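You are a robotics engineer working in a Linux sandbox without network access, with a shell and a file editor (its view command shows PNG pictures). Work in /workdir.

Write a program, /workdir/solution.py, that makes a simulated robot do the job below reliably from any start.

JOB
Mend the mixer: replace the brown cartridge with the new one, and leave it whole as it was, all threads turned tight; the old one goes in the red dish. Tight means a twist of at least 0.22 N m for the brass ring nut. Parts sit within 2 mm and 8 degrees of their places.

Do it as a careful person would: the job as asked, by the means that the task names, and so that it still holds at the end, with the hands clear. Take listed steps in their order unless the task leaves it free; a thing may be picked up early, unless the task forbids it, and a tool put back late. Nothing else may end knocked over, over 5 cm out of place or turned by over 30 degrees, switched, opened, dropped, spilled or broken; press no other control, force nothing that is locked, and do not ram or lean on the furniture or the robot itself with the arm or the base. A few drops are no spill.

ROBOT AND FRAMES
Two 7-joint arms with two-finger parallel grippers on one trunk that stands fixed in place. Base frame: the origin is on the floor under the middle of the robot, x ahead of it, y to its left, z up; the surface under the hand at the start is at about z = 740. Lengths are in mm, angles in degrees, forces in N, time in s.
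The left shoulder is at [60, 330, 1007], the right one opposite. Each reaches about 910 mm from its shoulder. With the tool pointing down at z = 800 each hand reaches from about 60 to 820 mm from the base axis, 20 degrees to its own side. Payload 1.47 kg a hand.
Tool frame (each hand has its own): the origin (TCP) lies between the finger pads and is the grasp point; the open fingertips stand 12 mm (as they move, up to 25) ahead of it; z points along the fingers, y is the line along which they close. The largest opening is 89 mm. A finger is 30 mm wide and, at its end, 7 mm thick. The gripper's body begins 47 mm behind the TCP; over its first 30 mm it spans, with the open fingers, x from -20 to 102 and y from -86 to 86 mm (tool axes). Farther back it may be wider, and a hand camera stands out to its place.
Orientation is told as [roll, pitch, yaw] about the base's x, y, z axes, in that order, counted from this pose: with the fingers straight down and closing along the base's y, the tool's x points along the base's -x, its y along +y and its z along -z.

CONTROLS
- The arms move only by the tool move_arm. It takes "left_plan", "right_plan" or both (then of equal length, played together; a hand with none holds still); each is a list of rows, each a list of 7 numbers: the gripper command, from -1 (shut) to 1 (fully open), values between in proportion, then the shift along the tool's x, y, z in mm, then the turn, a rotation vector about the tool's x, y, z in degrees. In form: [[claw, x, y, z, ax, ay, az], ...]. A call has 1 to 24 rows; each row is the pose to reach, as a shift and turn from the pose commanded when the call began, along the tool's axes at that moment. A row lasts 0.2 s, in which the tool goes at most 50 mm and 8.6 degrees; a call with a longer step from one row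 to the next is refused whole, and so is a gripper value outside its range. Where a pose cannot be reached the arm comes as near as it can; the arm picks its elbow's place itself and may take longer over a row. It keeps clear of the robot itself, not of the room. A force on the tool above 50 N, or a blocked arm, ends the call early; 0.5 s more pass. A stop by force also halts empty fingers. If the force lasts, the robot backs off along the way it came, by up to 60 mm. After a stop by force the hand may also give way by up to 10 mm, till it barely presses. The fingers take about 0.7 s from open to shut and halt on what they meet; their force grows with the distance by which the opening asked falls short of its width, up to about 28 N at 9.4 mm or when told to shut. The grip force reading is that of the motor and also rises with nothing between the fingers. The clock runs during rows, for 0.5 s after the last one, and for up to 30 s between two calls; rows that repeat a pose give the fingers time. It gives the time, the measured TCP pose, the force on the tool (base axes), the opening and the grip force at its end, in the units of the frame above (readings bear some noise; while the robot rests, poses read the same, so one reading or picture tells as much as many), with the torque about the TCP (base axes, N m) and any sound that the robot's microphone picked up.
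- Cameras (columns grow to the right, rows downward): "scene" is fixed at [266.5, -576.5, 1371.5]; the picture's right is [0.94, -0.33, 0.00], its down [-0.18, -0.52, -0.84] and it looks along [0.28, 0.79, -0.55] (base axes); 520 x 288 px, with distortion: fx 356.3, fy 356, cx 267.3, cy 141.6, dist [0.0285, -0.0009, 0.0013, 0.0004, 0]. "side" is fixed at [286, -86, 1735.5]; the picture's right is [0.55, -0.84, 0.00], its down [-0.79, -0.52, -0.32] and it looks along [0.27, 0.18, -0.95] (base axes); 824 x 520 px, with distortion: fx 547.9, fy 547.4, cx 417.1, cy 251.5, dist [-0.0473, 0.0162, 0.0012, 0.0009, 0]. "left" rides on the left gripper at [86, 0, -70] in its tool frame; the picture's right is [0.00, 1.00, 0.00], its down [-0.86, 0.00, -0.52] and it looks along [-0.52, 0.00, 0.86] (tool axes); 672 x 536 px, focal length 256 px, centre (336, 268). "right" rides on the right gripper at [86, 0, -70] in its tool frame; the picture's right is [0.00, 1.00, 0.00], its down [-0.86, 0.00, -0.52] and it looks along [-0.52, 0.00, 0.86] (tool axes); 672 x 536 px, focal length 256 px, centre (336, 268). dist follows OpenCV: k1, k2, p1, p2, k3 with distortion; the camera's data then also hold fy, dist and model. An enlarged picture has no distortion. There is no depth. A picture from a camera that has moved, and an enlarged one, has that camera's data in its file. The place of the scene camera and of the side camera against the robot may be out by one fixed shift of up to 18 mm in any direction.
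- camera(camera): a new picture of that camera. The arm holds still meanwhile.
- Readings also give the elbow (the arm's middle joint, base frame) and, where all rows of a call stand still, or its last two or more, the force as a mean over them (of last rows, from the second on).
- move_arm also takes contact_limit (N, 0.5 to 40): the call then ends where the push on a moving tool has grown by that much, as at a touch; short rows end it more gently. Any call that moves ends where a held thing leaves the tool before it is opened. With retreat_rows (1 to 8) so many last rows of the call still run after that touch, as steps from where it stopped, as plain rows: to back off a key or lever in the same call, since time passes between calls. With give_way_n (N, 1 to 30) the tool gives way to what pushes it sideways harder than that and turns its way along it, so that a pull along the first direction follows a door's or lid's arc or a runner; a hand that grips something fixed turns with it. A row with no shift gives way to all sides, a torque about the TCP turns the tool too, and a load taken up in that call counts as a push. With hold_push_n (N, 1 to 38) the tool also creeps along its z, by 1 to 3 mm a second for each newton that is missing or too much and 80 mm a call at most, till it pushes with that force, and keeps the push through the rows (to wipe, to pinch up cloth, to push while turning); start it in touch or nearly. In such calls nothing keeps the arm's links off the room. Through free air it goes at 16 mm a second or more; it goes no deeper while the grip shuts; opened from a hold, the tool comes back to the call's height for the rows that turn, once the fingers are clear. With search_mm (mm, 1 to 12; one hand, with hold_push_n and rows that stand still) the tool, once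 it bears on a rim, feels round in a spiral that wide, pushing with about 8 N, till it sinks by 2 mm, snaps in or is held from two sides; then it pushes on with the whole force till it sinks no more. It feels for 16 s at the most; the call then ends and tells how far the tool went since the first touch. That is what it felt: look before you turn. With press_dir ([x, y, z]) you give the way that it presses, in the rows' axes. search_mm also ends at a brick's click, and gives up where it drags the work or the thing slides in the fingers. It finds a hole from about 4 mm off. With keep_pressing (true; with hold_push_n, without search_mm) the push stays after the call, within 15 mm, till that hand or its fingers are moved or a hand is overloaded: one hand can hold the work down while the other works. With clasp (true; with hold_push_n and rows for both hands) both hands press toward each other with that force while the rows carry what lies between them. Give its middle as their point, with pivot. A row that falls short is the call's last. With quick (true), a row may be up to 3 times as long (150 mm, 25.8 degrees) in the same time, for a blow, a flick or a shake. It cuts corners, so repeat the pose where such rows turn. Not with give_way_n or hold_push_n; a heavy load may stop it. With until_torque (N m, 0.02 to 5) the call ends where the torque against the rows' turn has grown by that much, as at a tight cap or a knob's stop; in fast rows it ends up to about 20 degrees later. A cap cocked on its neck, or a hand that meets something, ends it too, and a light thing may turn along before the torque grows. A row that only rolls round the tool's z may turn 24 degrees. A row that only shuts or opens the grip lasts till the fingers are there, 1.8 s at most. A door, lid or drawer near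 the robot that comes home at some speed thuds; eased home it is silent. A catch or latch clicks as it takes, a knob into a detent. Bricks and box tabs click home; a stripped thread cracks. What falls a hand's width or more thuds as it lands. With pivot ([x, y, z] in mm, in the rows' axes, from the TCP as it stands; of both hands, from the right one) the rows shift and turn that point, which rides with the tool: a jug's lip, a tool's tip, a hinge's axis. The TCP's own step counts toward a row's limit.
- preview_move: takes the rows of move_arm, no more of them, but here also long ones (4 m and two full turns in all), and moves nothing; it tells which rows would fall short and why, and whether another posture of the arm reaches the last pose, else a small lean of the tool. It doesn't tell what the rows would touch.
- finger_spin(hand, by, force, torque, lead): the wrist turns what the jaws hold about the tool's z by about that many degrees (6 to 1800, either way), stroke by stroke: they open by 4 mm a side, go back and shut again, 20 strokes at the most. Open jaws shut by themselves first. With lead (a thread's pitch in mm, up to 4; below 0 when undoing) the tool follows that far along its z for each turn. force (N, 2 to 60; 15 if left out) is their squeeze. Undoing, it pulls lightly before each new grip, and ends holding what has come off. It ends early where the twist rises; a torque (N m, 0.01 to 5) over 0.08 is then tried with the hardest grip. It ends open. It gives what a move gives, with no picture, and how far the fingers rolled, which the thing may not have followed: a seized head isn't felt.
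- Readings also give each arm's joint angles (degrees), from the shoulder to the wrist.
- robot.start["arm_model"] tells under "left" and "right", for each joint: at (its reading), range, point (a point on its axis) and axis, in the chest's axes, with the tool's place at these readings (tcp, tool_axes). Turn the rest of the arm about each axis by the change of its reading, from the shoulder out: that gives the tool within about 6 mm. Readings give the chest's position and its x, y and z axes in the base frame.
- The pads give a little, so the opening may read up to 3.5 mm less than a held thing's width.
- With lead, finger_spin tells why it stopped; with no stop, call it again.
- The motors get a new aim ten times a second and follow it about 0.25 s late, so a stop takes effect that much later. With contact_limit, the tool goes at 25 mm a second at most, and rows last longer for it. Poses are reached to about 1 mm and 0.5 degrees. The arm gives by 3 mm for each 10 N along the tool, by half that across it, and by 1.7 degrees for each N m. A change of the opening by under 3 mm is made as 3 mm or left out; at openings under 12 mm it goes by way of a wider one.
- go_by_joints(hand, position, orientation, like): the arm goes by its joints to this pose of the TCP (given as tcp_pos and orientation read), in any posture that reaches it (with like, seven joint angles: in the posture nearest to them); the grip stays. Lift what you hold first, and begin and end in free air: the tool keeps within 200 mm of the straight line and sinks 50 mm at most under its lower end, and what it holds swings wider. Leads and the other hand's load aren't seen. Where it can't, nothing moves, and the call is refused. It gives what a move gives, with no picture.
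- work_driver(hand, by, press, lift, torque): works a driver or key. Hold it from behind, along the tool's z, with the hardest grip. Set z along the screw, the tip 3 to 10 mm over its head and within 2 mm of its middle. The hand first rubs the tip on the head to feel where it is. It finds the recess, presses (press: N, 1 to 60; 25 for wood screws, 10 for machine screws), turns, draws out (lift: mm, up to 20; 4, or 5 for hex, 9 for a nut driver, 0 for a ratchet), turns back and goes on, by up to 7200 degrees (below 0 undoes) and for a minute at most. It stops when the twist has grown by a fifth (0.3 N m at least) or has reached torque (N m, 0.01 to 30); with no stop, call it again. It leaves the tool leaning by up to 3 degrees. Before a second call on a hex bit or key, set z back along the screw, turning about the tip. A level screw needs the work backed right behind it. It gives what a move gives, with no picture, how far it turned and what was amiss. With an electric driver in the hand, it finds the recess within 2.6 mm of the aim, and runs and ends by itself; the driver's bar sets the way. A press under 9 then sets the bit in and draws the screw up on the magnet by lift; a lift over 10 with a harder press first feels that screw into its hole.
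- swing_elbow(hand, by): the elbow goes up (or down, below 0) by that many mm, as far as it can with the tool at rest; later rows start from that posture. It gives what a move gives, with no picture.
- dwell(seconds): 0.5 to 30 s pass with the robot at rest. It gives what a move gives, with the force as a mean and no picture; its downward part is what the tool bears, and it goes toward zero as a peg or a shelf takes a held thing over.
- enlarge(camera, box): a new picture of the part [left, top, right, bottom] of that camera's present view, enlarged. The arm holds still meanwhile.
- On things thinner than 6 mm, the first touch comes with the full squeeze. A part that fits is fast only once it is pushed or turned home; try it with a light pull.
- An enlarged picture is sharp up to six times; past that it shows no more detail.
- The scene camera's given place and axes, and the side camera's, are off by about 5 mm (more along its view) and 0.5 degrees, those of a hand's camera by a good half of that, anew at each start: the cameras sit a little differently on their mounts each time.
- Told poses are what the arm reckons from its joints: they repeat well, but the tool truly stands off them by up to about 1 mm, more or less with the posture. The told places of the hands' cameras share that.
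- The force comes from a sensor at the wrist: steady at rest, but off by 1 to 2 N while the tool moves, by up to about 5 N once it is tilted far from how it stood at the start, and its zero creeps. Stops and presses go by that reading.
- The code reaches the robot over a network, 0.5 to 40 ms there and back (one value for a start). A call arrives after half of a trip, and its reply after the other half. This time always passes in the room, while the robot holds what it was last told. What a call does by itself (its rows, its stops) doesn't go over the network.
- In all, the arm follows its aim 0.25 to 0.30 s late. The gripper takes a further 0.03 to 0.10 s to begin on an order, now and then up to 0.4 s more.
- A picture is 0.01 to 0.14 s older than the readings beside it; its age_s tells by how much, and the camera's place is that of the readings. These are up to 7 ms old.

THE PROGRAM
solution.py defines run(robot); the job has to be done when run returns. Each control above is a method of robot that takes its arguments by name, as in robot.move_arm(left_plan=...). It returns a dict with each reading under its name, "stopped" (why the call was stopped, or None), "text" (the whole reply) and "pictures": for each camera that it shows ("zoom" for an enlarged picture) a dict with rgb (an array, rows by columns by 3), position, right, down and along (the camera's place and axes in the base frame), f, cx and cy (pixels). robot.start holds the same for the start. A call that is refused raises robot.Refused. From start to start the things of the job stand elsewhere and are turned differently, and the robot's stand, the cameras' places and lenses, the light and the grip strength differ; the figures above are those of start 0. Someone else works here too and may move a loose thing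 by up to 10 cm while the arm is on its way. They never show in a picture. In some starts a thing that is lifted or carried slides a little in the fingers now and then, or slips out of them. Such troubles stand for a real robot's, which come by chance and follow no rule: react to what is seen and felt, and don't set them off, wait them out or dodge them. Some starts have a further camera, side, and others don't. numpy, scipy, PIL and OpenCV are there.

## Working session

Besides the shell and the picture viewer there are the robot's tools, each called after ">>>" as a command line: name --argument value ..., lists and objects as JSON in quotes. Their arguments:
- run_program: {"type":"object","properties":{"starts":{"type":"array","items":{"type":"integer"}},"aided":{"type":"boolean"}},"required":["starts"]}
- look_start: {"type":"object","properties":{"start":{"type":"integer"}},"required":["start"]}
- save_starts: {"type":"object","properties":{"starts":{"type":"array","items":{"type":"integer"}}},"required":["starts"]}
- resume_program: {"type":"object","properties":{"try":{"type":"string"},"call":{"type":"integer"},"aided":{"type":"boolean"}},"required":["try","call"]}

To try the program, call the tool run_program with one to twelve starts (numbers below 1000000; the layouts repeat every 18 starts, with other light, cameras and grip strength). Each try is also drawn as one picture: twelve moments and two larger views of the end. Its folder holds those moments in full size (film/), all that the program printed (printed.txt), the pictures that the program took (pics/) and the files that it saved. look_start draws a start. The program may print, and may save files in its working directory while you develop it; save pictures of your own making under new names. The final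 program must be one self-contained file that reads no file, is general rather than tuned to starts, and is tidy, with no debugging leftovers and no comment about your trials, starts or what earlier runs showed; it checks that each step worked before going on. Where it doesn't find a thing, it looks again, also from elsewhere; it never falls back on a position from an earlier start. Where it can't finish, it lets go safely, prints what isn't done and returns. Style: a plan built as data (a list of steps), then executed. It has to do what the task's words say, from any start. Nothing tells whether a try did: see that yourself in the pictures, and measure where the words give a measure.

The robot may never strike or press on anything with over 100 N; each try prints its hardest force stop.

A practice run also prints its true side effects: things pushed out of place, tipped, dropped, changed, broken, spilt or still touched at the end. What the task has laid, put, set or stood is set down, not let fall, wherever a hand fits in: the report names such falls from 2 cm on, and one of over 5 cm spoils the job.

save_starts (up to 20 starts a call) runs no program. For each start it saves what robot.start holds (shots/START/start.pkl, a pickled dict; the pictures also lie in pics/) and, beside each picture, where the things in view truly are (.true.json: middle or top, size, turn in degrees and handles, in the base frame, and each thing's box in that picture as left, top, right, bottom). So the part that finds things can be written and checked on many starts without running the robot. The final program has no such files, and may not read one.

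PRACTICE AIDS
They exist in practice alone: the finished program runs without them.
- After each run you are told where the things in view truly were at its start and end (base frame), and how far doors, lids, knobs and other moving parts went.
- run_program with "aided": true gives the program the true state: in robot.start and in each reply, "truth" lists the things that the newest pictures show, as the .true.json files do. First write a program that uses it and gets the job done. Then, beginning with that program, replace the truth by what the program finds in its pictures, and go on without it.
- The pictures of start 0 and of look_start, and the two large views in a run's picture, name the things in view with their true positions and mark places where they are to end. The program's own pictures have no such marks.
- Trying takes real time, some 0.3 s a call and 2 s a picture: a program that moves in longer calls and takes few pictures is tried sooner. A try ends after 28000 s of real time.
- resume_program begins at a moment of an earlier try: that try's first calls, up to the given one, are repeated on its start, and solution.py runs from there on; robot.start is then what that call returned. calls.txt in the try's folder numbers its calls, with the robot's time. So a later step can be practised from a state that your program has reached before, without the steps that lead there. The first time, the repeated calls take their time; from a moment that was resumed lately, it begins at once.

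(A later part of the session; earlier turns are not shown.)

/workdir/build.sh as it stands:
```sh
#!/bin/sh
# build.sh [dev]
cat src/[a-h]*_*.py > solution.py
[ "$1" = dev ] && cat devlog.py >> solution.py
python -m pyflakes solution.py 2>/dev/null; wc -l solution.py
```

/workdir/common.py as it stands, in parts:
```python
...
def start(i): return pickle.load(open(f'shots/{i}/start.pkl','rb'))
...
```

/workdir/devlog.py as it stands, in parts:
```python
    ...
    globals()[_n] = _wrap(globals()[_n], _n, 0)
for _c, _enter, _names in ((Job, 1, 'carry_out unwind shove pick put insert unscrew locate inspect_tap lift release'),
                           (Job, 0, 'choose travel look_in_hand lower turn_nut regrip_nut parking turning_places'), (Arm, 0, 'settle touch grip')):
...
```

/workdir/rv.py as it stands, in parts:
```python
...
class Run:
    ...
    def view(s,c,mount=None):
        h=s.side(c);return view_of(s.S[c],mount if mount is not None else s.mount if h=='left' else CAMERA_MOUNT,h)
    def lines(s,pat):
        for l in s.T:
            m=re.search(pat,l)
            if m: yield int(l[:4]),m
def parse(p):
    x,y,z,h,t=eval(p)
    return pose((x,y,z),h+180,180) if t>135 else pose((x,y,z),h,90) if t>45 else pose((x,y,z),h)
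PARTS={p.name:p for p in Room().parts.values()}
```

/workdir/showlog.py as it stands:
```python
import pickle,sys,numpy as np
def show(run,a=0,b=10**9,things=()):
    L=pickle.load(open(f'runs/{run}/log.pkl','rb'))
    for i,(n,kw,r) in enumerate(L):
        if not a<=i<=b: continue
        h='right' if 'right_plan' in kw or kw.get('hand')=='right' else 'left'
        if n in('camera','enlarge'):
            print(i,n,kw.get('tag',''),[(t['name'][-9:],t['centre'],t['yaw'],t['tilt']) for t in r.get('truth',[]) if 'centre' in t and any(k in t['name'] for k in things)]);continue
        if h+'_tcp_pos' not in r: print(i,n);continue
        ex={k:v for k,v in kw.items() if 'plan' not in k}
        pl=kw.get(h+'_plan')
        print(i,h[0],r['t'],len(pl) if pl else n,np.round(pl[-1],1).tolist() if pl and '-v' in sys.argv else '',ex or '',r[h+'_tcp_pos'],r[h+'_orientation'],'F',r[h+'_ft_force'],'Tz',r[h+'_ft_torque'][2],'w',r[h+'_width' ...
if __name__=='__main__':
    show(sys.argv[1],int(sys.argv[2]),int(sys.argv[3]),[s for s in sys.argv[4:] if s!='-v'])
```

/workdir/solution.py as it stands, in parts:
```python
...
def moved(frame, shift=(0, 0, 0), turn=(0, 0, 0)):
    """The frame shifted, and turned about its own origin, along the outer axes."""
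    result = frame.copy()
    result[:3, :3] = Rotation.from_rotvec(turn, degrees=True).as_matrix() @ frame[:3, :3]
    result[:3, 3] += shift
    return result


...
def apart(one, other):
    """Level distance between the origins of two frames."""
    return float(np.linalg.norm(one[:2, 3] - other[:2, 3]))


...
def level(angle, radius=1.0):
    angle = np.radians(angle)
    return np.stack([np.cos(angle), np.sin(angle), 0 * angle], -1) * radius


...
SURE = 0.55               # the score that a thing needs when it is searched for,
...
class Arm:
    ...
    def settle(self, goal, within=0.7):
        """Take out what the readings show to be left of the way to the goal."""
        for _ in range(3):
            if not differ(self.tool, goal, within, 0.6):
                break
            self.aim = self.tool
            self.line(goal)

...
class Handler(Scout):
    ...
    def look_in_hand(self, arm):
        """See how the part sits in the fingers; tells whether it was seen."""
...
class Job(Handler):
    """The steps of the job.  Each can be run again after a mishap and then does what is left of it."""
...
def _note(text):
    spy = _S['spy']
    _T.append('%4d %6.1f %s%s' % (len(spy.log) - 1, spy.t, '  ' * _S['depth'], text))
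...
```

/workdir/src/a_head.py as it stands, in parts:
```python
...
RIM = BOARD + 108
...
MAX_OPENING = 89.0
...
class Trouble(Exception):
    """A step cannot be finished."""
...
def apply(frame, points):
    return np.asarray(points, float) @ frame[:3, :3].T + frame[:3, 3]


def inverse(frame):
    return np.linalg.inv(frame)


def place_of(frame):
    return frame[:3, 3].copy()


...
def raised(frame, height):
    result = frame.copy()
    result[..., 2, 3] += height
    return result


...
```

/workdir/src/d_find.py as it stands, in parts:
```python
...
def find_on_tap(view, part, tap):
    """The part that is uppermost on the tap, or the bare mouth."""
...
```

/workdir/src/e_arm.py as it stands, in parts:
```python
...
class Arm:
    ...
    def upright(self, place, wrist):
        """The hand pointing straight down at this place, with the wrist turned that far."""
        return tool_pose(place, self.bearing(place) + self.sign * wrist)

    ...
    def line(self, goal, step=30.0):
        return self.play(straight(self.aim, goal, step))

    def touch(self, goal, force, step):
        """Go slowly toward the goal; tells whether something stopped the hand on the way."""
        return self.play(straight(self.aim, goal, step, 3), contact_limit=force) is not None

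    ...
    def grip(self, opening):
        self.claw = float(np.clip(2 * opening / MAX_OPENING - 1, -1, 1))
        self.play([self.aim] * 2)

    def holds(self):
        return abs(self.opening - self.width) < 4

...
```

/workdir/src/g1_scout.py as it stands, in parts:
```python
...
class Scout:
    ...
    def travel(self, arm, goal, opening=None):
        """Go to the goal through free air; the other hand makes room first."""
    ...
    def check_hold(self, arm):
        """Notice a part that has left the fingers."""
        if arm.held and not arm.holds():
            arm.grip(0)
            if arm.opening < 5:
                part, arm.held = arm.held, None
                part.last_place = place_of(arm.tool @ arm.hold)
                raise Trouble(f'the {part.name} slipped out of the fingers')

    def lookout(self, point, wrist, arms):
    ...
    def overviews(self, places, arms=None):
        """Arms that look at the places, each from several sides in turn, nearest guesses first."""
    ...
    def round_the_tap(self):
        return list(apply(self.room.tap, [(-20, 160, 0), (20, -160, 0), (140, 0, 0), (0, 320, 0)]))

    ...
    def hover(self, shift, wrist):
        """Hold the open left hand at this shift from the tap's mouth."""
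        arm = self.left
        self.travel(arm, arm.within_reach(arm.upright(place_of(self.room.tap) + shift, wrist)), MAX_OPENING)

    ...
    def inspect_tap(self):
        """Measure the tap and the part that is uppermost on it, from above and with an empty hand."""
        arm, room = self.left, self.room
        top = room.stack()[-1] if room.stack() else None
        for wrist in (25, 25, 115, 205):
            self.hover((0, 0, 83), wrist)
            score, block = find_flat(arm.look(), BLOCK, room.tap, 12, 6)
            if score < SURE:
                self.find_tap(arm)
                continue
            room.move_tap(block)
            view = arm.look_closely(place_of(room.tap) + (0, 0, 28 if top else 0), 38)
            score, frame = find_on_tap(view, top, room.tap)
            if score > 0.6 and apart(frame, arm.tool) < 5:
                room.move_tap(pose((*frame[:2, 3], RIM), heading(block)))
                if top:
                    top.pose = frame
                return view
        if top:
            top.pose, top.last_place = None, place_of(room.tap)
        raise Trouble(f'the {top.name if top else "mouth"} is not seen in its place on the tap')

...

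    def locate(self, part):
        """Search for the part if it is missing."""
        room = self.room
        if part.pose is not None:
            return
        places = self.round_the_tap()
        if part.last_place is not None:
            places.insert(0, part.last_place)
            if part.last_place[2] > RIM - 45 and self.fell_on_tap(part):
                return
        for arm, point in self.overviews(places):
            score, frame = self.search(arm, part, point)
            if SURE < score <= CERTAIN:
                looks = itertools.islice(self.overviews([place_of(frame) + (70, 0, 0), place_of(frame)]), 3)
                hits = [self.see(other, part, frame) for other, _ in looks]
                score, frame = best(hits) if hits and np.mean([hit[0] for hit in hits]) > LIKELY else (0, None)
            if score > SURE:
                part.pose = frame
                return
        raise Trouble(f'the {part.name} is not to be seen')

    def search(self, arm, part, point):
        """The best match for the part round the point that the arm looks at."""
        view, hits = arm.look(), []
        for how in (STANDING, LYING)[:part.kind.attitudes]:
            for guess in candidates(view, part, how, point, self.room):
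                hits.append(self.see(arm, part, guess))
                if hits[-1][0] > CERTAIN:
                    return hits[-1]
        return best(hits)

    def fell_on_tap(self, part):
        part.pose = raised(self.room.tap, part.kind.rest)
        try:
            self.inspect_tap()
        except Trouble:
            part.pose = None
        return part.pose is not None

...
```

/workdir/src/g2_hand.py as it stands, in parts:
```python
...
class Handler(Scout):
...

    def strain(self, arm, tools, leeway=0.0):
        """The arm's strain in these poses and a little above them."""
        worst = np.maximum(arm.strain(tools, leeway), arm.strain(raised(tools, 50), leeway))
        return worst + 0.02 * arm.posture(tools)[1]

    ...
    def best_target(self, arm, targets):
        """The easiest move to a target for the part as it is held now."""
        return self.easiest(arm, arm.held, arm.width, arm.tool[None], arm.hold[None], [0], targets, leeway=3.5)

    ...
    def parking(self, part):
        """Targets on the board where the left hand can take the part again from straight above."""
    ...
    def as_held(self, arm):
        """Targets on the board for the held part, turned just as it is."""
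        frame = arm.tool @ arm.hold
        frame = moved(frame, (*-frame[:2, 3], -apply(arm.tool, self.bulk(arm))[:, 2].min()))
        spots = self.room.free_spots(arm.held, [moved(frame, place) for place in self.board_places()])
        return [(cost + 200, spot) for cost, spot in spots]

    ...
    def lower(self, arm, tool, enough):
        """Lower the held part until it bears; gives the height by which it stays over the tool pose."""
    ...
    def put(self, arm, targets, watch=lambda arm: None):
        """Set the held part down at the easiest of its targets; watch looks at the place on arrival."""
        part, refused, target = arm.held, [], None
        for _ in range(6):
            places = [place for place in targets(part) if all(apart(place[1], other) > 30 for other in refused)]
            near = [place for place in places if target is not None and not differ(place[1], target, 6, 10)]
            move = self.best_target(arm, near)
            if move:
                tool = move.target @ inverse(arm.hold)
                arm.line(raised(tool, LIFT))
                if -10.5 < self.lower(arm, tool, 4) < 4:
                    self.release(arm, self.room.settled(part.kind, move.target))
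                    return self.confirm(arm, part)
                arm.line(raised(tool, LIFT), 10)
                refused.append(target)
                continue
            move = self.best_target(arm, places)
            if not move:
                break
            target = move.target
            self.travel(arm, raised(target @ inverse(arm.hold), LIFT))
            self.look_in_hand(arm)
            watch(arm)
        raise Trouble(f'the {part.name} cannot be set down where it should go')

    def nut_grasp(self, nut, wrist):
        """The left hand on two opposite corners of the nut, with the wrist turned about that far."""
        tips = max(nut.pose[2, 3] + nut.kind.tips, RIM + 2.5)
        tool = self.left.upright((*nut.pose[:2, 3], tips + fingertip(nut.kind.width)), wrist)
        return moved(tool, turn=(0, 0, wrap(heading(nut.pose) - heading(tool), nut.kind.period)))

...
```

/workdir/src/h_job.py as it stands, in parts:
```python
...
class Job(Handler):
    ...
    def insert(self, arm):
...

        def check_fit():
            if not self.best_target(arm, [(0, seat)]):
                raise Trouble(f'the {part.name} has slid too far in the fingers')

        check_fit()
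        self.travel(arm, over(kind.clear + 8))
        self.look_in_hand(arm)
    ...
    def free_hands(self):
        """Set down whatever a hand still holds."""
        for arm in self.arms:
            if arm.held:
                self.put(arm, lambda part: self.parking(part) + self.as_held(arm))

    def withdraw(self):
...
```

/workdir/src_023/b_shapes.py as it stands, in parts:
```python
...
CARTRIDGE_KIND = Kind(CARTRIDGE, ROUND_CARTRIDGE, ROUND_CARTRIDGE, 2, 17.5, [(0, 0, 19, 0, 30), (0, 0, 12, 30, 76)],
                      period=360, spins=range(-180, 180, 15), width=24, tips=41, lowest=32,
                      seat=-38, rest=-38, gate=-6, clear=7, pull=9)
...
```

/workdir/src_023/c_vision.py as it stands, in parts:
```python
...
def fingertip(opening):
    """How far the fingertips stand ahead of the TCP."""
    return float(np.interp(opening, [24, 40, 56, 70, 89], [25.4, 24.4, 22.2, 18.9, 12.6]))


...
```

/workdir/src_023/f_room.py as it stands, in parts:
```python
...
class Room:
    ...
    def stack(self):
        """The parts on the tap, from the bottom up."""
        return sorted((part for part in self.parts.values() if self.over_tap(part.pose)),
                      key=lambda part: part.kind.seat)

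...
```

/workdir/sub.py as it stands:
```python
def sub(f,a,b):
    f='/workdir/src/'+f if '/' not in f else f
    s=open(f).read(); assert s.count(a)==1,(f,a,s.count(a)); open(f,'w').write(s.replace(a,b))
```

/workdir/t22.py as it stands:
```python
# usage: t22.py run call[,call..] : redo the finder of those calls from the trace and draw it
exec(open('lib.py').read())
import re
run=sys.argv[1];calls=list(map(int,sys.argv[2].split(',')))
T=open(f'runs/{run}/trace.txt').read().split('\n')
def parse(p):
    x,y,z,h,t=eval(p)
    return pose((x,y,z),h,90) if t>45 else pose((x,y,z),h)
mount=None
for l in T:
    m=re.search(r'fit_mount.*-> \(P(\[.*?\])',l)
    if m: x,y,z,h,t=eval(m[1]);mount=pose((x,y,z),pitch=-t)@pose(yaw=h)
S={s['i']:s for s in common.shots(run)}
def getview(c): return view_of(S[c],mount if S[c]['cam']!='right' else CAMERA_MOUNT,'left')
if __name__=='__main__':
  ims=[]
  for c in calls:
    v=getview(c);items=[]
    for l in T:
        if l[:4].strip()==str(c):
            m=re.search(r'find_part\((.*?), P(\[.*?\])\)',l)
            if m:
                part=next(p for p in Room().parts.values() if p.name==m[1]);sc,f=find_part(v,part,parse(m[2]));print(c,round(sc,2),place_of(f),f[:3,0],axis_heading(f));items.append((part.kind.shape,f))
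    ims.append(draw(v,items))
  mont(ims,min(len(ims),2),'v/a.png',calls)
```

```bash
cd /workdir; python showlog.py 2>&1 | head -3; awk '$1>=165 && $1<=185' runs/024_start57/trace.txt | cut -c1-220; echo; awk '$1>=124 && $1<=140' runs/024_start59/trace.txt | cut -c1-220; cat rv.py t28.py
```

```text
Traceback (most recent call last):
  File "/workdir/showlog.py", line 14, in <module>
    show(sys.argv[1],int(sys.argv[2]),int(sys.argv[3]),[s for s in sys.argv[4:] if s!='-v'])

 124  212.3       grip(left, 0) -> None at T[527.1, 39.3, 934.3, 0.4, -0.1, -0.3] w 10.1 F [-0.1, -0.1, -0.4] tw 0.01 poppop
 125  213.0       touch(left, T[526.6, 38.7, 938.4, 0.1, -0.0, -0.0], 9, 4) -> False at T[526.6, 38.5, 937.6, -0.1, -0.1, 0.2] w 10.1 F [0.1, -0.2, -0.4] tw 0.01 poppop
 126  214.0       grip(left, 0) -> None at T[526.9, 38.9, 937.9, -0.1, -0.1, 0.2] w 10.1 F [0.0, -0.3, -0.3] tw 0.01 poppop
 127  214.0       find_in_hand(P[526.4, 38.9, 870.9, 179.6, 0.6]) -> (0.76, P[527.5, 39.5, 852.2, -179.7, 8.5]) cpu 8.0
 127  214.0       look_in_hand(left) -> True hold T[-12.0, -0.3, 84.8, 179.5, 8.3, -0.4] cpu 8.0
 127  214.0     = lift -> True
 127  214.0   = pick -> True
 127  214.0   put(left)
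 129  226.4     grip(left, 0) -> None at T[485.7, -171.9, 872.8, -1.3, 8.2, -0.4] w 10.1 F [-0.3, -0.2, -0.4] tw -0.01 poppop
 129  226.4     travel(left, T[486.0, -172.0, 872.8, -1.3, 8.3, -0.4]) -> None at T[485.7, -171.9, 872.8, -1.3, 8.2, -0.4] w 10.1 F [-0.3, -0.2, -0.4] tw -0.01 poppop
 130  226.4     find_in_hand(P[473.9, -172.0, 787.9, 179.2, 0.1]) -> (0.74, P[474.3, -172.2, 787.4, 178.7, 0.4])
 130  226.4     look_in_hand(left) -> True hold T[-11.8, -0.2, 85.4, -180.0, 8.5, -0.1]
 131  226.4     find_flat(DISH, P[475.6, -173.6, 749.0, 179.8, 0.0], 48, 90) -> (0.77, P[472.2, -175.1, 749.0, 180.0, 0.0])
 131  226.4     find_dish(P[503.7, 39.1, 749.0, -179.8, 0.0]) -> (0.77, P[472.2, -175.1, 749.0, 180.0, 0.0])
 133  232.1     touch(left, T[484.1, -174.9, 827.4, -0.0, 8.5, -0.1], 3, 2.50) -> True at T[484.3, -174.5, 839.0, -0.3, 8.6, -0.3] w 10.1 F [-0.1, -0.5, 0.3] tw 0.00 poppop
 134  233.0     grip(left, 0) -> None at T[484.3, -174.5, 839.0, -0.3, 8.7, -0.3] w 10.1 F [-0.3, -0.4, 0.5] tw 0.00 poppop
 134  233.0     lower(left, T[484.1, -174.9, 838.4, -0.0, 8.5, -0.1], 4) -> 0.64 at T[484.3, -174.5, 839.0, -0.3, 8.7, -0.3] w 10.1 F [-0.3, -0.4, 0.5] tw 0.00 poppop
 134  233.0     release(left, P[472.2, -175.1, 753.0, 180.0, 0.0])
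 135  234.4       grip(left, 46.00) -> None at T[484.3, -174.5, 839.0, -0.3, 8.7, -0.3] w 46.1 F [-0.4, -0.1, 0.1] tw 0.00 poppop
 137  235.5     find_part(old cartridge, P[472.2, -175.1, 753.0, 180.0, 0.0]) -> (0.67, P[471.5, -174.5, 752.9, 179.6, 0.0])
 137  235.5   = put -> True
 137  235.5   locate(old cartridge)
 138  238.2   travel(left, T[472.2, -175.1, 959.0, -20.8, 0.0, 0.0], 89.00) -> None at T[471.1, -176.1, 958.2, -20.6, -0.3, 0.4] w 88.7 F [0.0, -0.4, 0.3] tw 0.00 poppop
 139  238.2   find_flat(DISH, P[475.5, -174.5, 749.0, 0.0, 0.0], 48, 90) -> (0.83, P[472.2, -175.7, 749.0, 0.0, 0.0])
 139  238.2   find_flat(DISH, P[592.4, 129.6, 749.0, 163.0, 0.0], 48, 90) -> (0.18, P[579.7, 168.2, 749.0, -110.2, 0.0])
 139  238.2   find_dish(P[503.7, 39.1, 749.0, -179.8, 0.0]) -> (0.83, P[472.2, -175.7, 749.0, 0.0, 0.0])
 140  238.2   find_part(old cartridge, P[471.5, -174.5, 752.9, 179.6, 0.0]) -> (0.68, P[472.8, -175.2, 752.9, -179.1, 0.0])
 140  238.2 carry_out(set the new cartridge in)
 140  238.2   locate(new cartridge)
 140  238.2   inspect_tap()
# helpers: views of a recorded run
exec(open('lib.py').read())
import re
class Run:
    def __init__(s,run):
        s.T=open(f'runs/{run}/trace.txt').read().split('\n');s.S={x['i']:x for x in common.shots(run)}
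        s.mount=CAMERA_MOUNT
        for l in s.T:
            m=re.search(r'fit_mount.*-> \(P(\[.*?\])',l)
            if m: x,y,z,h,t=eval(m[1]);s.mount=pose((x,y,z),pitch=-t)@pose(yaw=h)
    def side(s,c):
        x=s.S[c];p=np.array(common.load_pic(x['file'])['position'])
        return min(('left','right'),key=lambda h:np.linalg.norm(p-x['last'][h+'_tcp_pos']))
    def view(s,c,mount=None):
        h=s.side(c);return view_of(s.S[c],mount if mount is not None else s.mount if h=='left' else CAMERA_MOUNT,h)
    def lines(s,pat):
        for l in s.T:
            m=re.search(pat,l)
            if m: yield int(l[:4]),m
def parse(p):
    x,y,z,h,t=eval(p)
    return pose((x,y,z),h+180,180) if t>135 else pose((x,y,z),h,90) if t>45 else pose((x,y,z),h)
PARTS={p.name:p for p in Room().parts.values()}
# t28.py run calls : montage of pictures
import sys
run,calls=sys.argv[1:3];sys.argv=['',run,calls]
exec(open("t22.py").read().split("if __name__")[0])
mont([draw(getview(c),[]) for c in calls],min(2,len(calls)),'v/a.png',calls)
```

```bash
cd /workdir; cat mkresume.py; python t28.py 026_start69 198,200,213,224
```

```text
# mkresume.py RUN STEP "name=pose(...)" ... : dev build that carries on with a recorded room
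import sys,re,os
run,step=sys.argv[1:3];T=open(f'runs/{run}/trace.txt').read()
last=lambda p:re.findall(p,T)[-1]
mount=eval(last(r'fit_mount.*-> \(P(\[.*?\])'));tap=eval(last(r'find_on_tap.*-> \(0\.[6-9]\d, P(\[.*?\])'));dish=eval(last(r'find_dish.*-> \(0\.[6-9]\d, P(\[.*?\])'));board=eval(last(r'find_board.*-> \(0\.[6-9]\d, P(\[.*?\])'))
os.system('./build.sh dev')
extra=''.join(f"    R.parts['{a.split('=',1)[0]}'].pose = {a.split('=',1)[1]}\n" for a in sys.argv[3:] if '=' in a)
open('solution.py','a').write(f'''
def _run(robot):
    robot.start = dict(robot.start, pictures={{s: robot.camera(camera=s)['pictures'][s] for s in ('left', 'right')}})
    job = Job(robot); R = job.room
    job.left.mount = pose({mount[:3]}, pitch=-{mount[4]}) @ pose(yaw={mount[3]})
    R.tap = pose(({tap[0]}, {tap[1]}, RIM), 180); R.dish = pose({dish[:3]}, {dish[3]}); R.board = pose({board[:3]}, {board[3]})
    on = lambda k: raised(R.tap, R.parts[k].kind.seat)
{extra}    job.withdraw()
    for step in PLAN[{step}:]:
        step.tries = 2
        if job.carry_out(step): break
    job.carry_out(LAST_STEP)
''')
```

View /workdir/v/a.png

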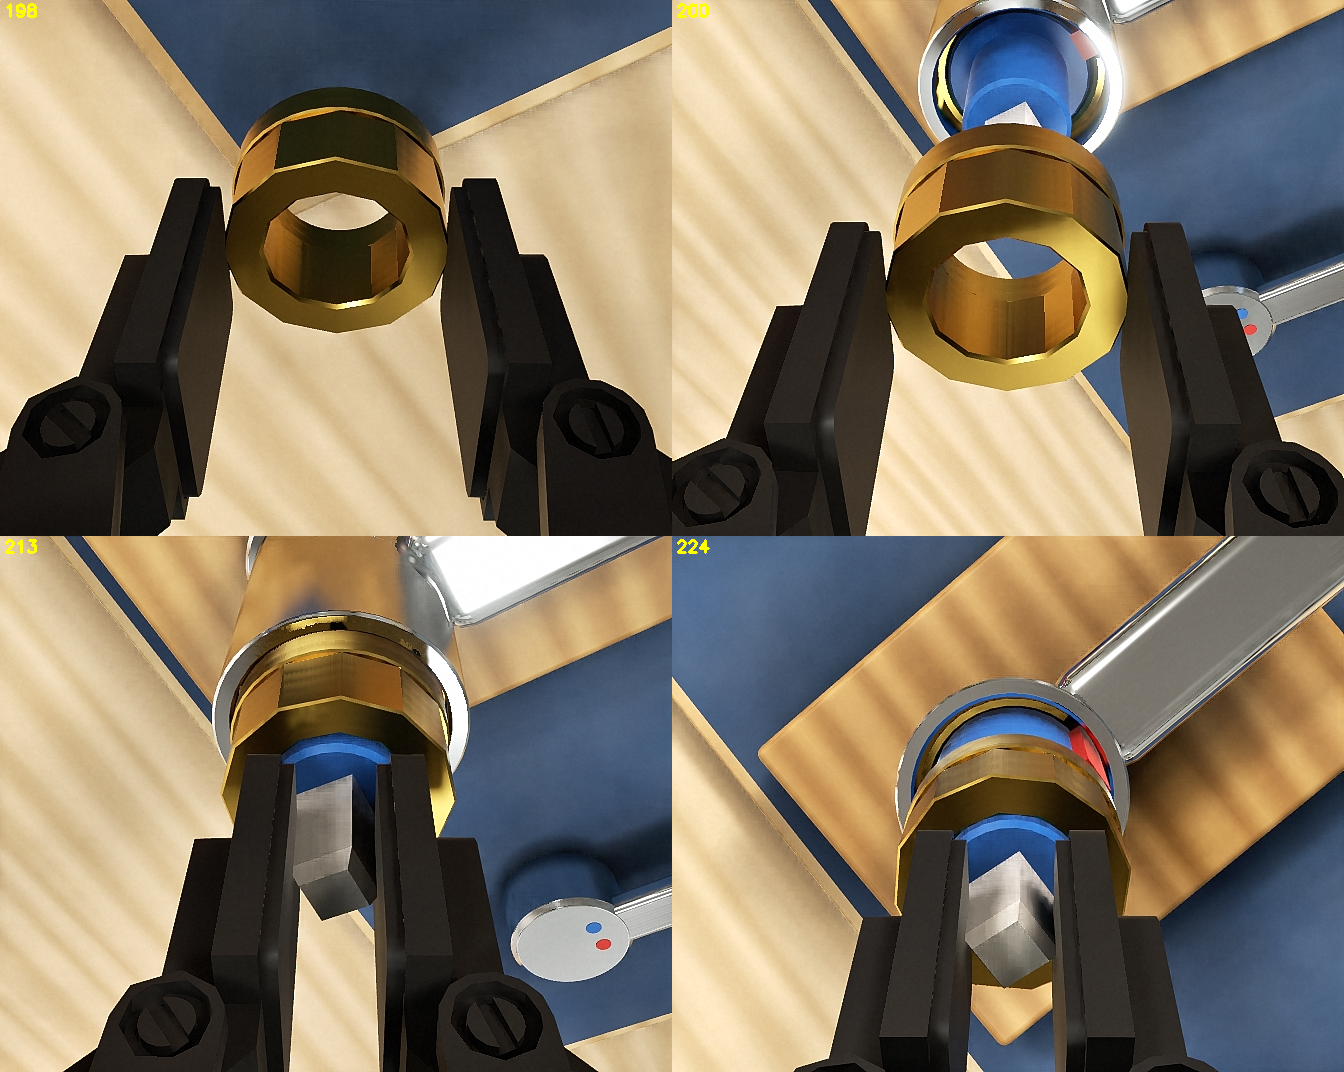

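```bash
cd /workdir; cat > t41.py <<'E'
import glob,re,numpy as np
for f in sorted(glob.glob('runs/0[12]*_start*/trace.txt')):
    L=open(f).read().split('\n')
    for i,l in enumerate(L):
        if 'slipped' in l and 'slipped' not in L[i-1]:
            lift=[x for x in L[:i] if ' lift(' in x][-1]
            k=L.index(lift);t=[x for x in L[k:i] if 'touch(' in x]
            st=[x for x in L[k:i] if 'STOP' in x]
            g=[x for x in L[k:i] if 'grip(' in x][-1]
            nxt=[x for x in L[i:i+60] if re.search(r'find_(part|on_tap).*-> \(0\.[6-9]',x)]
            print(f.split('/')[1],re.search(r'the ([a-z ]+) slipped',l)[1],l.split()[3],'| lift',re.search(r'T(\[.*?\])',t[0])[1][:22] if t else '', '| at',re.search(r'at T(\[.*?\])',g)[1][:22],'|',re.search(r'row \d+',st[-1])[0] if st else '','| found',re.search(r'-> (\(.*\))',nxt[0])[1] if nxt else None)
E
python t41.py; cat dev_tumble.py
```

```text
012_start17 new cartridge travel: | lift [680.7, 288.4, 850.4,  | at [679.1, 230.6, 958.1,  | row 9 | found (0.75, P[682.2, 258.5, 748.9, 135.8, 0.2])
015_start24 new cartridge travel: | lift [712.6, -39.2, 849.3,  | at [659.2, 294.4, 917.9,  | row 8 | found (0.78, P[652.7, 289.5, 749.0, 136.8, 0.1])
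015_start24 lever travel: | lift [676.4, 139.6, 937.2,  | at [702.8, 364.9, 812.1,  | row 18 | found (0.80, P[701.1, 366.1, 749.1, 59.5, 0.0])
015_start24 ring nut travel: | lift [677.3, 139.8, 940.4,  | at [702.6, 201.6, 960.2,  | row 13 | found None
016_start24 new cartridge travel: | lift [714.9, -38.2, 849.3,  | at [699.0, -28.9, 980.7,  | row 4 | found (0.70, P[735.3, -23.8, 766.4, 59.8, 90.1])
016_start24 new cartridge travel: | lift [740.3, -9.5, 817.8, 6 | at [731.7, 18.5, 960.6, 6 | row 6 | found (0.67, P[827.0, 123.0, 757.4, -130.0, 90.0])
016_start24 ring nut travel: | lift [575.9, 391.9, 815.1,  | at [582.8, 373.3, 959.5,  | row 8 | found (0.91, P[576.6, 393.4, 748.9, -179.6, 0.0])
016_start24 ring nut lift: | lift [577.0, 392.8, 815.2,  | at [577.6, 392.7, 809.1,  | row 8 | found (0.89, P[577.3, 391.9, 748.9, 179.8, 0.0])
016_start35 old cartridge travel: | lift [677.0, 139.9, 938.4,  | at [629.6, -39.8, 957.3,  | row 10 | found (0.78, P[647.4, 10.9, 749.1, -177.9, 0.0])
016_start35 dome travel: | lift [579.1, 387.5, 812.0,  | at [672.7, 156.6, 958.2,  | row 15 | found (0.64, P[647.0, 262.2, 748.9, 179.4, 0.0])
018_start35 ring nut lift: | lift [677.6, 139.9, 940.4,  | at [678.2, 139.2, 936.6,  | row 12 | found (0.84, P[677.9, 140.0, 852.4, -177.9, 0.0])
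023_start43 lever travel: | lift [579.3, 368.6, 811.5,  | at [579.3, 368.6, 936.4,  | row 5 | found (0.81, P[578.1, 366.3, 749.0, 174.2, 0.0])
023_start44 dome travel: | lift [582.5, 413.1, 812.2,  | at [576.6, 391.1, 958.5,  | row 7 | found (0.78, P[581.9, 409.3, 749.0, 179.3, 0.0])
023_start44 dome travel: | lift [581.7, 410.5, 812.3,  | at [567.5, 347.5, 957.3,  | row 9 | found (0.88, P[581.5, 406.7, 749.0, 179.3, 0.0])
023_start53 new cartridge travel: | lift [775.8, 45.8, 815.2, 1 | at [757.0, 72.3, 965.9, 1 | row 8 | found (0.67, P[805.3, 89.7, 757.5, -65.3, 90.0])
024_start55 lever lift: | lift [732.3, 211.2, 812.1,  | at [731.8, 211.6, 811.9,  | row 9 | found (0.72, P[741.0, 211.5, 749.1, -176.7, 0.0])
025_start63 new cartridge travel: | lift [698.8, -59.0, 849.9,  | at [688.4, -53.2, 973.6,  | row 4 | found (0.80, P[706.1, -63.9, 748.8, 127.2, 0.0])
025_start66 ring nut travel: | lift [627.4, -10.1, 941.4,  | at [602.2, 45.9, 961.7, - | row 5 | found None
025_start69 lever travel: | lift [677.0, 141.3, 937.2,  | at [679.1, 233.5, 957.4,  | row 7 | found (0.73, P[870.6, 201.5, 740.0, 14.6, 0.0])
025_start69 dome travel: | lift [681.0, 314.7, 812.3,  | at [681.5, 314.3, 951.7,  | row 5 | found (0.83, P[683.0, 314.8, 749.0, 179.8, 0.0])
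025_start71 new cartridge travel: | lift [581.5, 291.1, 849.9,  | at [614.0, 239.4, 957.6,  | row 13 | found (0.86, P[606.4, 253.4, 748.9, 50.5, 0.0])
026_start66 lever travel: | lift [627.0, -9.9, 937.2, 2 | at [679.0, 234.9, 813.2,  | row 18 | found (0.70, P[679.6, 237.0, 749.0, 159.5, 0.0])
026_start67 lever travel: | lift [627.3, 90.4, 937.2, 2 | at [579.0, 260.7, 954.9,  | row 11 | found (0.83, P[586.5, 244.0, 749.2, 147.0, 0.0])
026_start67 new cartridge travel: | lift [679.7, 237.0, 850.4,  | at [647.6, 147.6, 959.2,  | row 9 | found (0.78, P[660.4, 173.3, 749.0, 162.0, 0.0])
026_start69 ring nut travel: | lift [678.2, 141.6, 940.4,  | at [730.8, 389.4, 817.8,  | row 17 | found (0.87, P[732.1, 392.5, 748.9, -179.5, 0.0])
026_start81 new cartridge lift: | lift [703.0, -64.6, 849.5,  | at [702.8, -64.8, 850.7,  | row 9 | found (0.80, P[704.9, -65.3, 748.8, 124.9, 0.0])
026_start81 ring nut travel: | lift [627.1, 90.0, 940.0, - | at [681.4, 342.3, 815.6,  | row 18 | found (0.91, P[683.1, 343.8, 748.9, -178.2, 0.0])

def _tour(job, part, tag):
    place = place_of(part.pose)
    for k, (arm, _) in enumerate(job.overviews([place, place + (70, -90, 0)])):
        if k in (0, 1, 2, 3, 5):
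            arm.look(); _note('TOUR %s %s %s' % (part.name, tag, _fmt(part.pose)))
            job.see(arm, part, part.pose)
        if k == 5: break
def _flip(kind, f):
    g = f @ pose((0, 0, kind.height), pitch=180)
    return kind.footing(g) @ kind.resting(attitude(g))
def lay(job, part, how):
    global standing_grips
    old, kind, S = standing_grips, part.kind, {'flip': False}
    def confirm(arm, p):
        g = _flip(kind, p.pose) if S['flip'] else p.pose
        _note('CONF %s %s' % (p.name, _fmt(g)))
        score, f = job.see(arm, p, g)
        if score < 0.42: f = kind.footing(g) @ kind.resting(attitude(g))
        p.pose = _flip(kind, f) if S['flip'] else f
        return True
    def inhand(arm):
        arm.look_closely(apply(arm.tool @ arm.hold, (0, 0, 12)), 45)
        f = arm.tool @ arm.hold
        _note('INHAND %s %s' % (part.name, np.round(f @ pose((0, 0, kind.height), pitch=180) if S['flip'] else f, 3).tolist()))
    job.confirm, job.look_in_hand = confirm, inhand
    try:
        standing_grips = lambda kind, least: slanting_grips(kind)
        places = job.turning_places(part, LYING)
        move = job.choose(part, places)
        standing_grips = old
        if not move: raise Trouble('no way to lay it down')
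        for _ in range(3):
            if job.pick(part, move): break
        job.put(move.arm, lambda _: places)
        _tour(job, part, 'lying')
        if how == UPSIDE_DOWN:
            S['flip'] = True; part.pose = _flip(kind, part.pose)
            job.put(job.fetch(part, job.parking), job.parking)
            part.pose = _flip(kind, part.pose); S['flip'] = False
            _tour(job, part, 'inverted')
    finally:
        standing_grips = old
        del job.confirm, job.look_in_hand
    part.last_place, part.pose = place_of(job.room.tap) + (0, 60, 0), None
    job.locate(part)
PLAN[7:7] = [Step('lay dome', lambda job, p: lay(job, p, UPSIDE_DOWN), ('dome',), 1), Step('lay nut', lambda job, p: lay(job, p, UPSIDE_DOWN), ('nut',), 1)]
```

View /workdir/runs/015_start24/film.png

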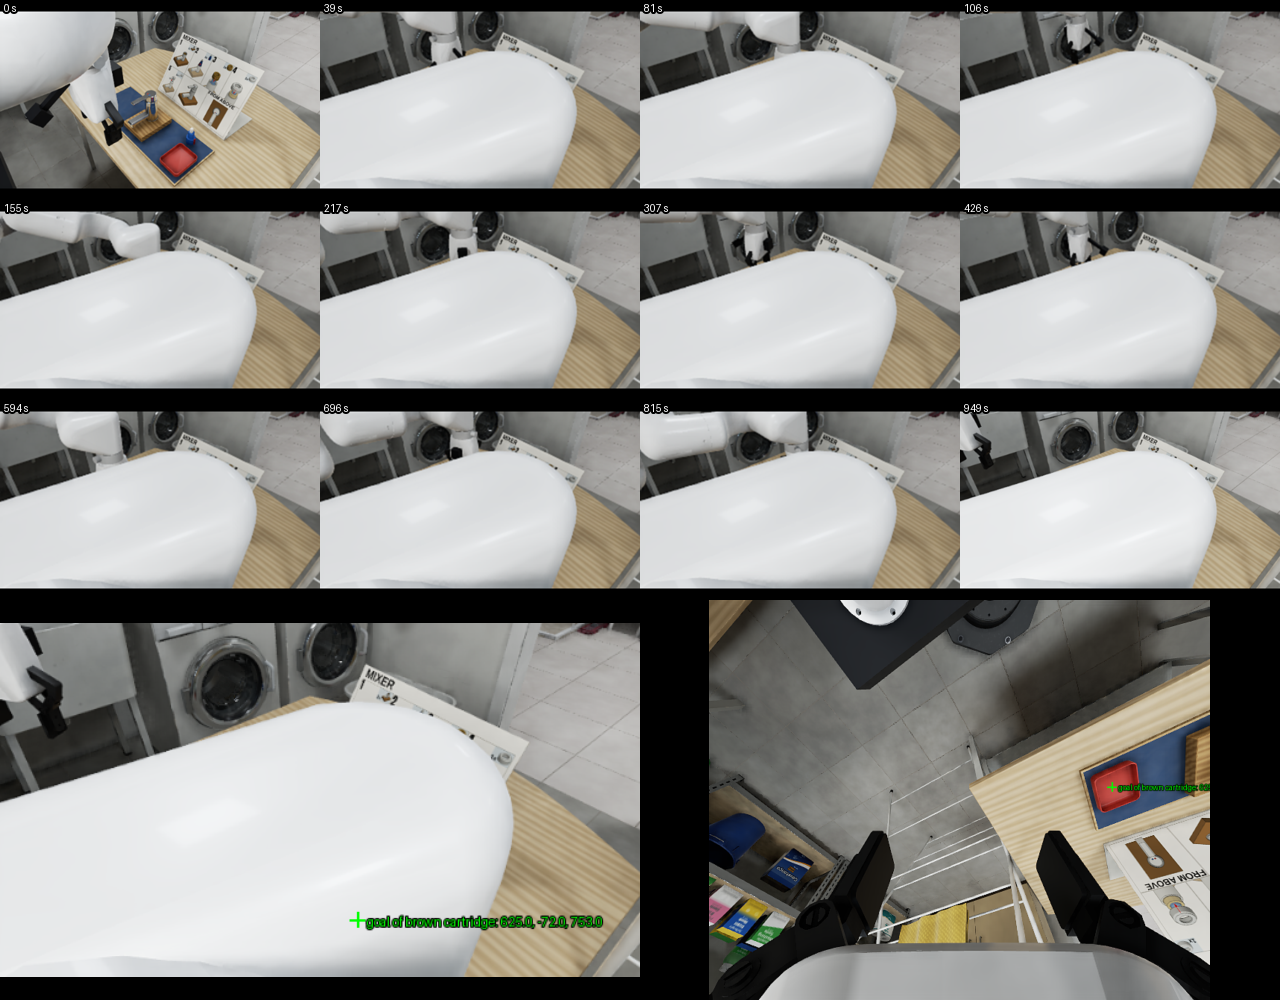

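```bash
cd /workdir; cp -r src src_026; python - <<'E'
from sub import sub
sub('g1_scout.py','''        """Notice a part that has left the fingers."""
        if arm.held and not arm.holds():
            arm.grip(0)
            if arm.opening < 5:
                part, arm.held = arm.held, None
                part.last_place = place_of(arm.tool @ arm.hold)
                raise Trouble(f'the {part.name} slipped out of the fingers')
''','''        """Notice a part that has left the fingers; only a cartridge has a thin end that it may hang by."""
        if arm.held and not arm.holds():
            arm.grip(0)
            if arm.opening < (5 if arm.held.kind is CARTRIDGE_KIND else arm.width - 10):
                part, arm.held = arm.held, None
                part.last_place = place_of(arm.tool @ arm.hold)
                arm.grip(arm.width)
                raise Trouble(f'the {part.name} slipped out of the fingers')
''')
sub('g1_scout.py','''    def locate(self, part):
        """Search for the part if it is missing."""
        room = self.room
        if part.pose is not None:
            return
        places = self.round_the_tap()
        if part.last_place is not None:
            places.insert(0, part.last_place)
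            if part.last_place[2] > RIM - 45 and self.fell_on_tap(part):
                return
        for arm, point in self.overviews(places):
''','''    def look_round(self, part, views):
        """Search for the part from these views; tells whether it was found."""
        for arm, point in views:
''')
sub('g1_scout.py','''                part.pose = frame
                return
        raise Trouble(f'the {part.name} is not to be seen')
''','''                part.pose = frame
                return True
        return False
''')
sub('g1_scout.py','''    def fell_on_tap(self, part):
''','''    def fell_on_tap(self, part):
        """Whether a dropped part is seen to have fallen into its place on the tap."""
''')
sub('g2_hand.py','''    def strain(self, arm, tools, leeway=0.0):
        """The arm's strain''','''    def locate(self, part):
        """Search for the part if it is missing; one that was lost high up may be on the tap."""
        last = [] if part.last_place is None else [part.last_place]
        aloft = any(place[2] > RIM - 45 for place in last)
        if part.pose is not None or aloft and self.fell_on_tap(part):
            return
        views = self.overviews(last + self.round_the_tap())
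        if self.look_round(part, itertools.islice(views, 3)):
            return
        if aloft and self.unperch(part):
            self.locate(part)
        elif not self.look_round(part, views):
            raise Trouble(f'the {part.name} is not to be seen')

    def unperch(self, part):
        """Feel whether a dropped part has stuck half way onto the tap; if so, take it off and set it down."""
        arm, kind = self.left, part.kind
        perch = raised(self.room.tap, kind.gate - 3)
        self.hover((0, 0, 83), 30)
        above, arm.width = arm.aim, kind.width
        if not arm.touch(arm.upright(apply(perch, (0, 0, kind.tips + fingertip(kind.width))), 30), 4, 4):
            arm.grip(kind.width - 12)
        if not arm.holds():
            arm.grip(MAX_OPENING)
            arm.line(above, 20)
            return False
        arm.grip(0)
        part.pose = perch
        self.lift(arm, part, RIM + kind.clear + 8 - perch[2, 3])
        self.set_aside(arm)
        return True

    def strain(self, arm, tools, leeway=0.0):
        """The arm's strain''')
sub('g2_hand.py','''                if -10.5 < self.lower(arm, tool, 4) < 4:
''','''                if -10.5 < self.lower(arm, tool, 4) < (4 if len(refused) < 2 else np.inf):
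''')
sub('g2_hand.py','''        """Set the held part down at the easiest of its targets; watch looks at the place on arrival."""
        part, refused, target = arm.held, [], None
        for _ in range(6):
''','''        """Set the held part down at the easiest of its targets; watch looks at the place on arrival.

        A place where the part bears too soon is given up.  After two such, it is the part that hangs low.
        """
        part, refused, target = arm.held, [], None
        for _ in range(8):
''')
sub('g2_hand.py','''    def nut_grasp(self''','''    def set_aside(self, arm):
        self.put(arm, lambda part: self.parking(part) + self.as_held(arm))

    def nut_grasp(self''')
sub('h_job.py','''                self.put(arm, lambda part: self.parking(part) + self.as_held(arm))
''','''                self.set_aside(arm)
''')
sub('h_job.py','''        def check_fit():
            if not self.best_target(arm, [(0, seat)]):
                raise Trouble(f'the {part.name} has slid too far in the fingers')

        check_fit()
''','''        def check_fit(most_slide=np.inf):
            slide = apply(inverse(arm.hold), (0, 0, fingertip(arm.width)))[2] - kind.tips
            if slide > most_slide or not self.best_target(arm, [(0, seat)]):
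                raise Trouble(f'the {part.name} has slid too far in the fingers')

        check_fit(most_slide=8)
''')
E
sed -i "s/'carry_out unwind shove/'carry_out unperch unwind shove/" devlog.py; awk 'length>120' src/*; ./build.sh dev; python mock.py 0 4
```

```text
1926 solution.py
The mixer is mended and the old cartridge is in the dish.
0 t 414 cpu 5 picks 6 []
The mixer is mended and the old cartridge is in the dish.
4 t 504 cpu 11 picks 8 []
```

```bash
cd /workdir; python - <<'E'
from sub import sub
sub('g2_hand.py','''        aloft = any(place[2] > RIM - 45 for place in last)
''','''        aloft = (any(place[2] > RIM - 45 for place in last)
                 and all(other.kind.seat < part.kind.seat for other in self.room.stack()))
''')
E
cat > t42.py <<'E'
exec(open('rv.py').read())
import collections,glob
NEXT={'dome':['lever'],'ring nut':['dome'],'old cartridge':['ring nut'],'new cartridge':['ring nut'],'':['old cartridge','new cartridge']}
res=collections.defaultdict(list)
for run in sorted(glob.glob('runs/02[56]_start*')):
    run=run.split('/')[1];R=Run(run)
    for c,m in R.lines(r'find_on_tap\((?:None, )?([a-z ]*)(?:, )?P(\[.*?\])\) -> \(([\d.]+)'):
        top=m[1].strip()
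        if float(m[3])<.6: continue
        res[top,'true'].append(float(m[3]))
        tap=parse(m[2]);v=R.view(c)
        for n in NEXT.get(top,[]):
            p=PARTS[n];p.pose=raised(tap,p.kind.rest)
            s,f=find_on_tap(v,p,tap);res[top,n].append(s)
for k,v in sorted(res.items()): print(k,len(v),np.round(np.percentile(v,[0,10,50,90,100]),2))
E
timeout 570 python t42.py
```

```text
('', 'new cartridge') 25 [0. 0. 0. 0. 0.]
('', 'old cartridge') 25 [0.17 0.19 0.22 0.25 0.26]
('', 'true') 25 [0.86 0.86 0.89 0.91 0.92]
('dome', 'lever') 95 [0.   0.   0.   0.04 0.14]
('dome', 'true') 95 [0.79 0.8  0.82 0.84 0.87]
('lever', 'true') 66 [0.72 0.74 0.78 0.81 0.83]
('new cartridge', 'ring nut') 46 [0.37 0.4  0.41 0.45 0.47]
('new cartridge', 'true') 46 [0.69 0.71 0.74 0.79 0.81]
('old cartridge', 'ring nut') 23 [0.36 0.38 0.41 0.42 0.46]
('old cartridge', 'true') 23 [0.6  0.64 0.72 0.77 0.79]
('ring nut', 'dome') 91 [0.22 0.26 0.28 0.33 0.37]
('ring nut', 'true') 91 [0.74 0.76 0.79 0.82 0.86]
```

```bash
cd /workdir; grep -h "find_on_tap" runs/02[3-6]_start*/trace.txt | grep -v "(0\.[7-9]" | grep -v "(0\.6[5-9]" | cut -c1-170; grep -c find_on_tap runs/026_start*/trace.txt | head -3
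```

```text
 153  269.3       find_on_tap(old cartridge, P[676.6, 138.4, 857.0, 180.0, 0.0]) -> (0.63, P[676.9, 139.2, 819.0, 179.8, 0.0])
  60  129.5       find_on_tap(lever, P[627.1, 89.7, 857.0, 180.0, 0.0]) -> (0.00, P[635.1, 97.0, 879.0, -164.5, 0.0])
  63  131.5       find_on_tap(lever, P[627.3, 89.6, 857.0, -180.0, 0.0]) -> (0.00, P[635.0, 96.4, 879.0, -177.2, 0.0])
  66  135.8       find_on_tap(lever, P[627.7, 90.9, 857.0, -179.8, 0.0]) -> (0.09, P[624.1, 98.6, 879.0, 167.8, 0.0])
  69  140.2       find_on_tap(lever, P[626.6, 91.2, 857.0, -180.0, 0.0]) -> (0.00, P[619.0, 84.4, 879.0, -178.4, 0.0])
 186  337.6       find_on_tap(new cartridge, P[627.5, 89.6, 857.0, 180.0, 0.0]) -> (0.00, P[619.3, 96.6, 819.0, -180.0, 0.0])
 189  339.5       find_on_tap(new cartridge, P[627.3, 89.7, 857.0, 180.0, 0.0]) -> (0.00, P[619.4, 96.4, 819.0, -178.1, 0.0])
 192  343.4       find_on_tap(new cartridge, P[627.9, 90.9, 857.0, -180.0, 0.0]) -> (0.00, P[635.0, 83.1, 819.0, -171.3, 0.0])
 195  347.8       find_on_tap(new cartridge, P[626.2, 91.2, 857.0, -179.9, 0.0]) -> (0.00, P[631.2, 83.4, 819.0, 179.6, 0.0])
 143  285.0       find_on_tap(old cartridge, P[677.9, 138.8, 857.0, 179.7, 0.0]) -> (0.64, P[677.6, 139.3, 819.0, -178.8, 0.0])
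 166  335.5       find_on_tap(old cartridge, P[526.7, 189.6, 857.0, 179.9, 0.0]) -> (0.62, P[527.3, 189.3, 819.0, -179.9, 0.0])
 121  230.2       find_on_tap(old cartridge, P[626.8, 189.6, 857.0, 179.7, 0.0]) -> (0.60, P[627.1, 190.3, 819.0, -179.8, 0.0])
runs/026_start66/trace.txt:15
runs/026_start67/trace.txt:24
runs/026_start69/trace.txt:7
```

```bash
cd /workdir; python - <<'E'
from sub import sub
sub('g1_scout.py','if score > 0.6 and apart(frame, arm.tool) < 5:','if score > SURE and apart(frame, arm.tool) < 5:')
E
cat > dev_drop.py <<'E'

_dropped = set()
_insert = Job.insert
def _drop_insert(job, arm):
    part = arm.held
    if part.name in _dropped: return _insert(job, arm)
    _dropped.add(part.name)
    rng = np.random.default_rng(int(abs(job.robot.start['right_joint angles'][0] * 10)) + len(_dropped))
    off = level(rng.uniform(0, 360), {'new cartridge': 1, 'ring nut': rng.uniform(2, 5), 'dome': rng.uniform(3, 6), 'lever': 1}[part.name])
    seat = job.seat(part)[0][1]
    over = lambda: moved(seat, off + (0, 0, part.kind.clear + 4 - part.kind.rest), (0, 0, 25 * (part.name == 'new cartridge'))) @ inverse(arm.hold)
    job.travel(arm, raised(over(), 4)); job.look_in_hand(arm); arm.settle(over())
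    _note('DROP %s %s' % (part.name, off.round(1)))
    arm.grip(arm.width + 12); arm.line(raised(arm.aim, 25))
    job.check_hold(arm)
Job.insert = _drop_insert
E
./build.sh dev; cat dev_drop.py >> solution.py
```

```text
1927 solution.py
```

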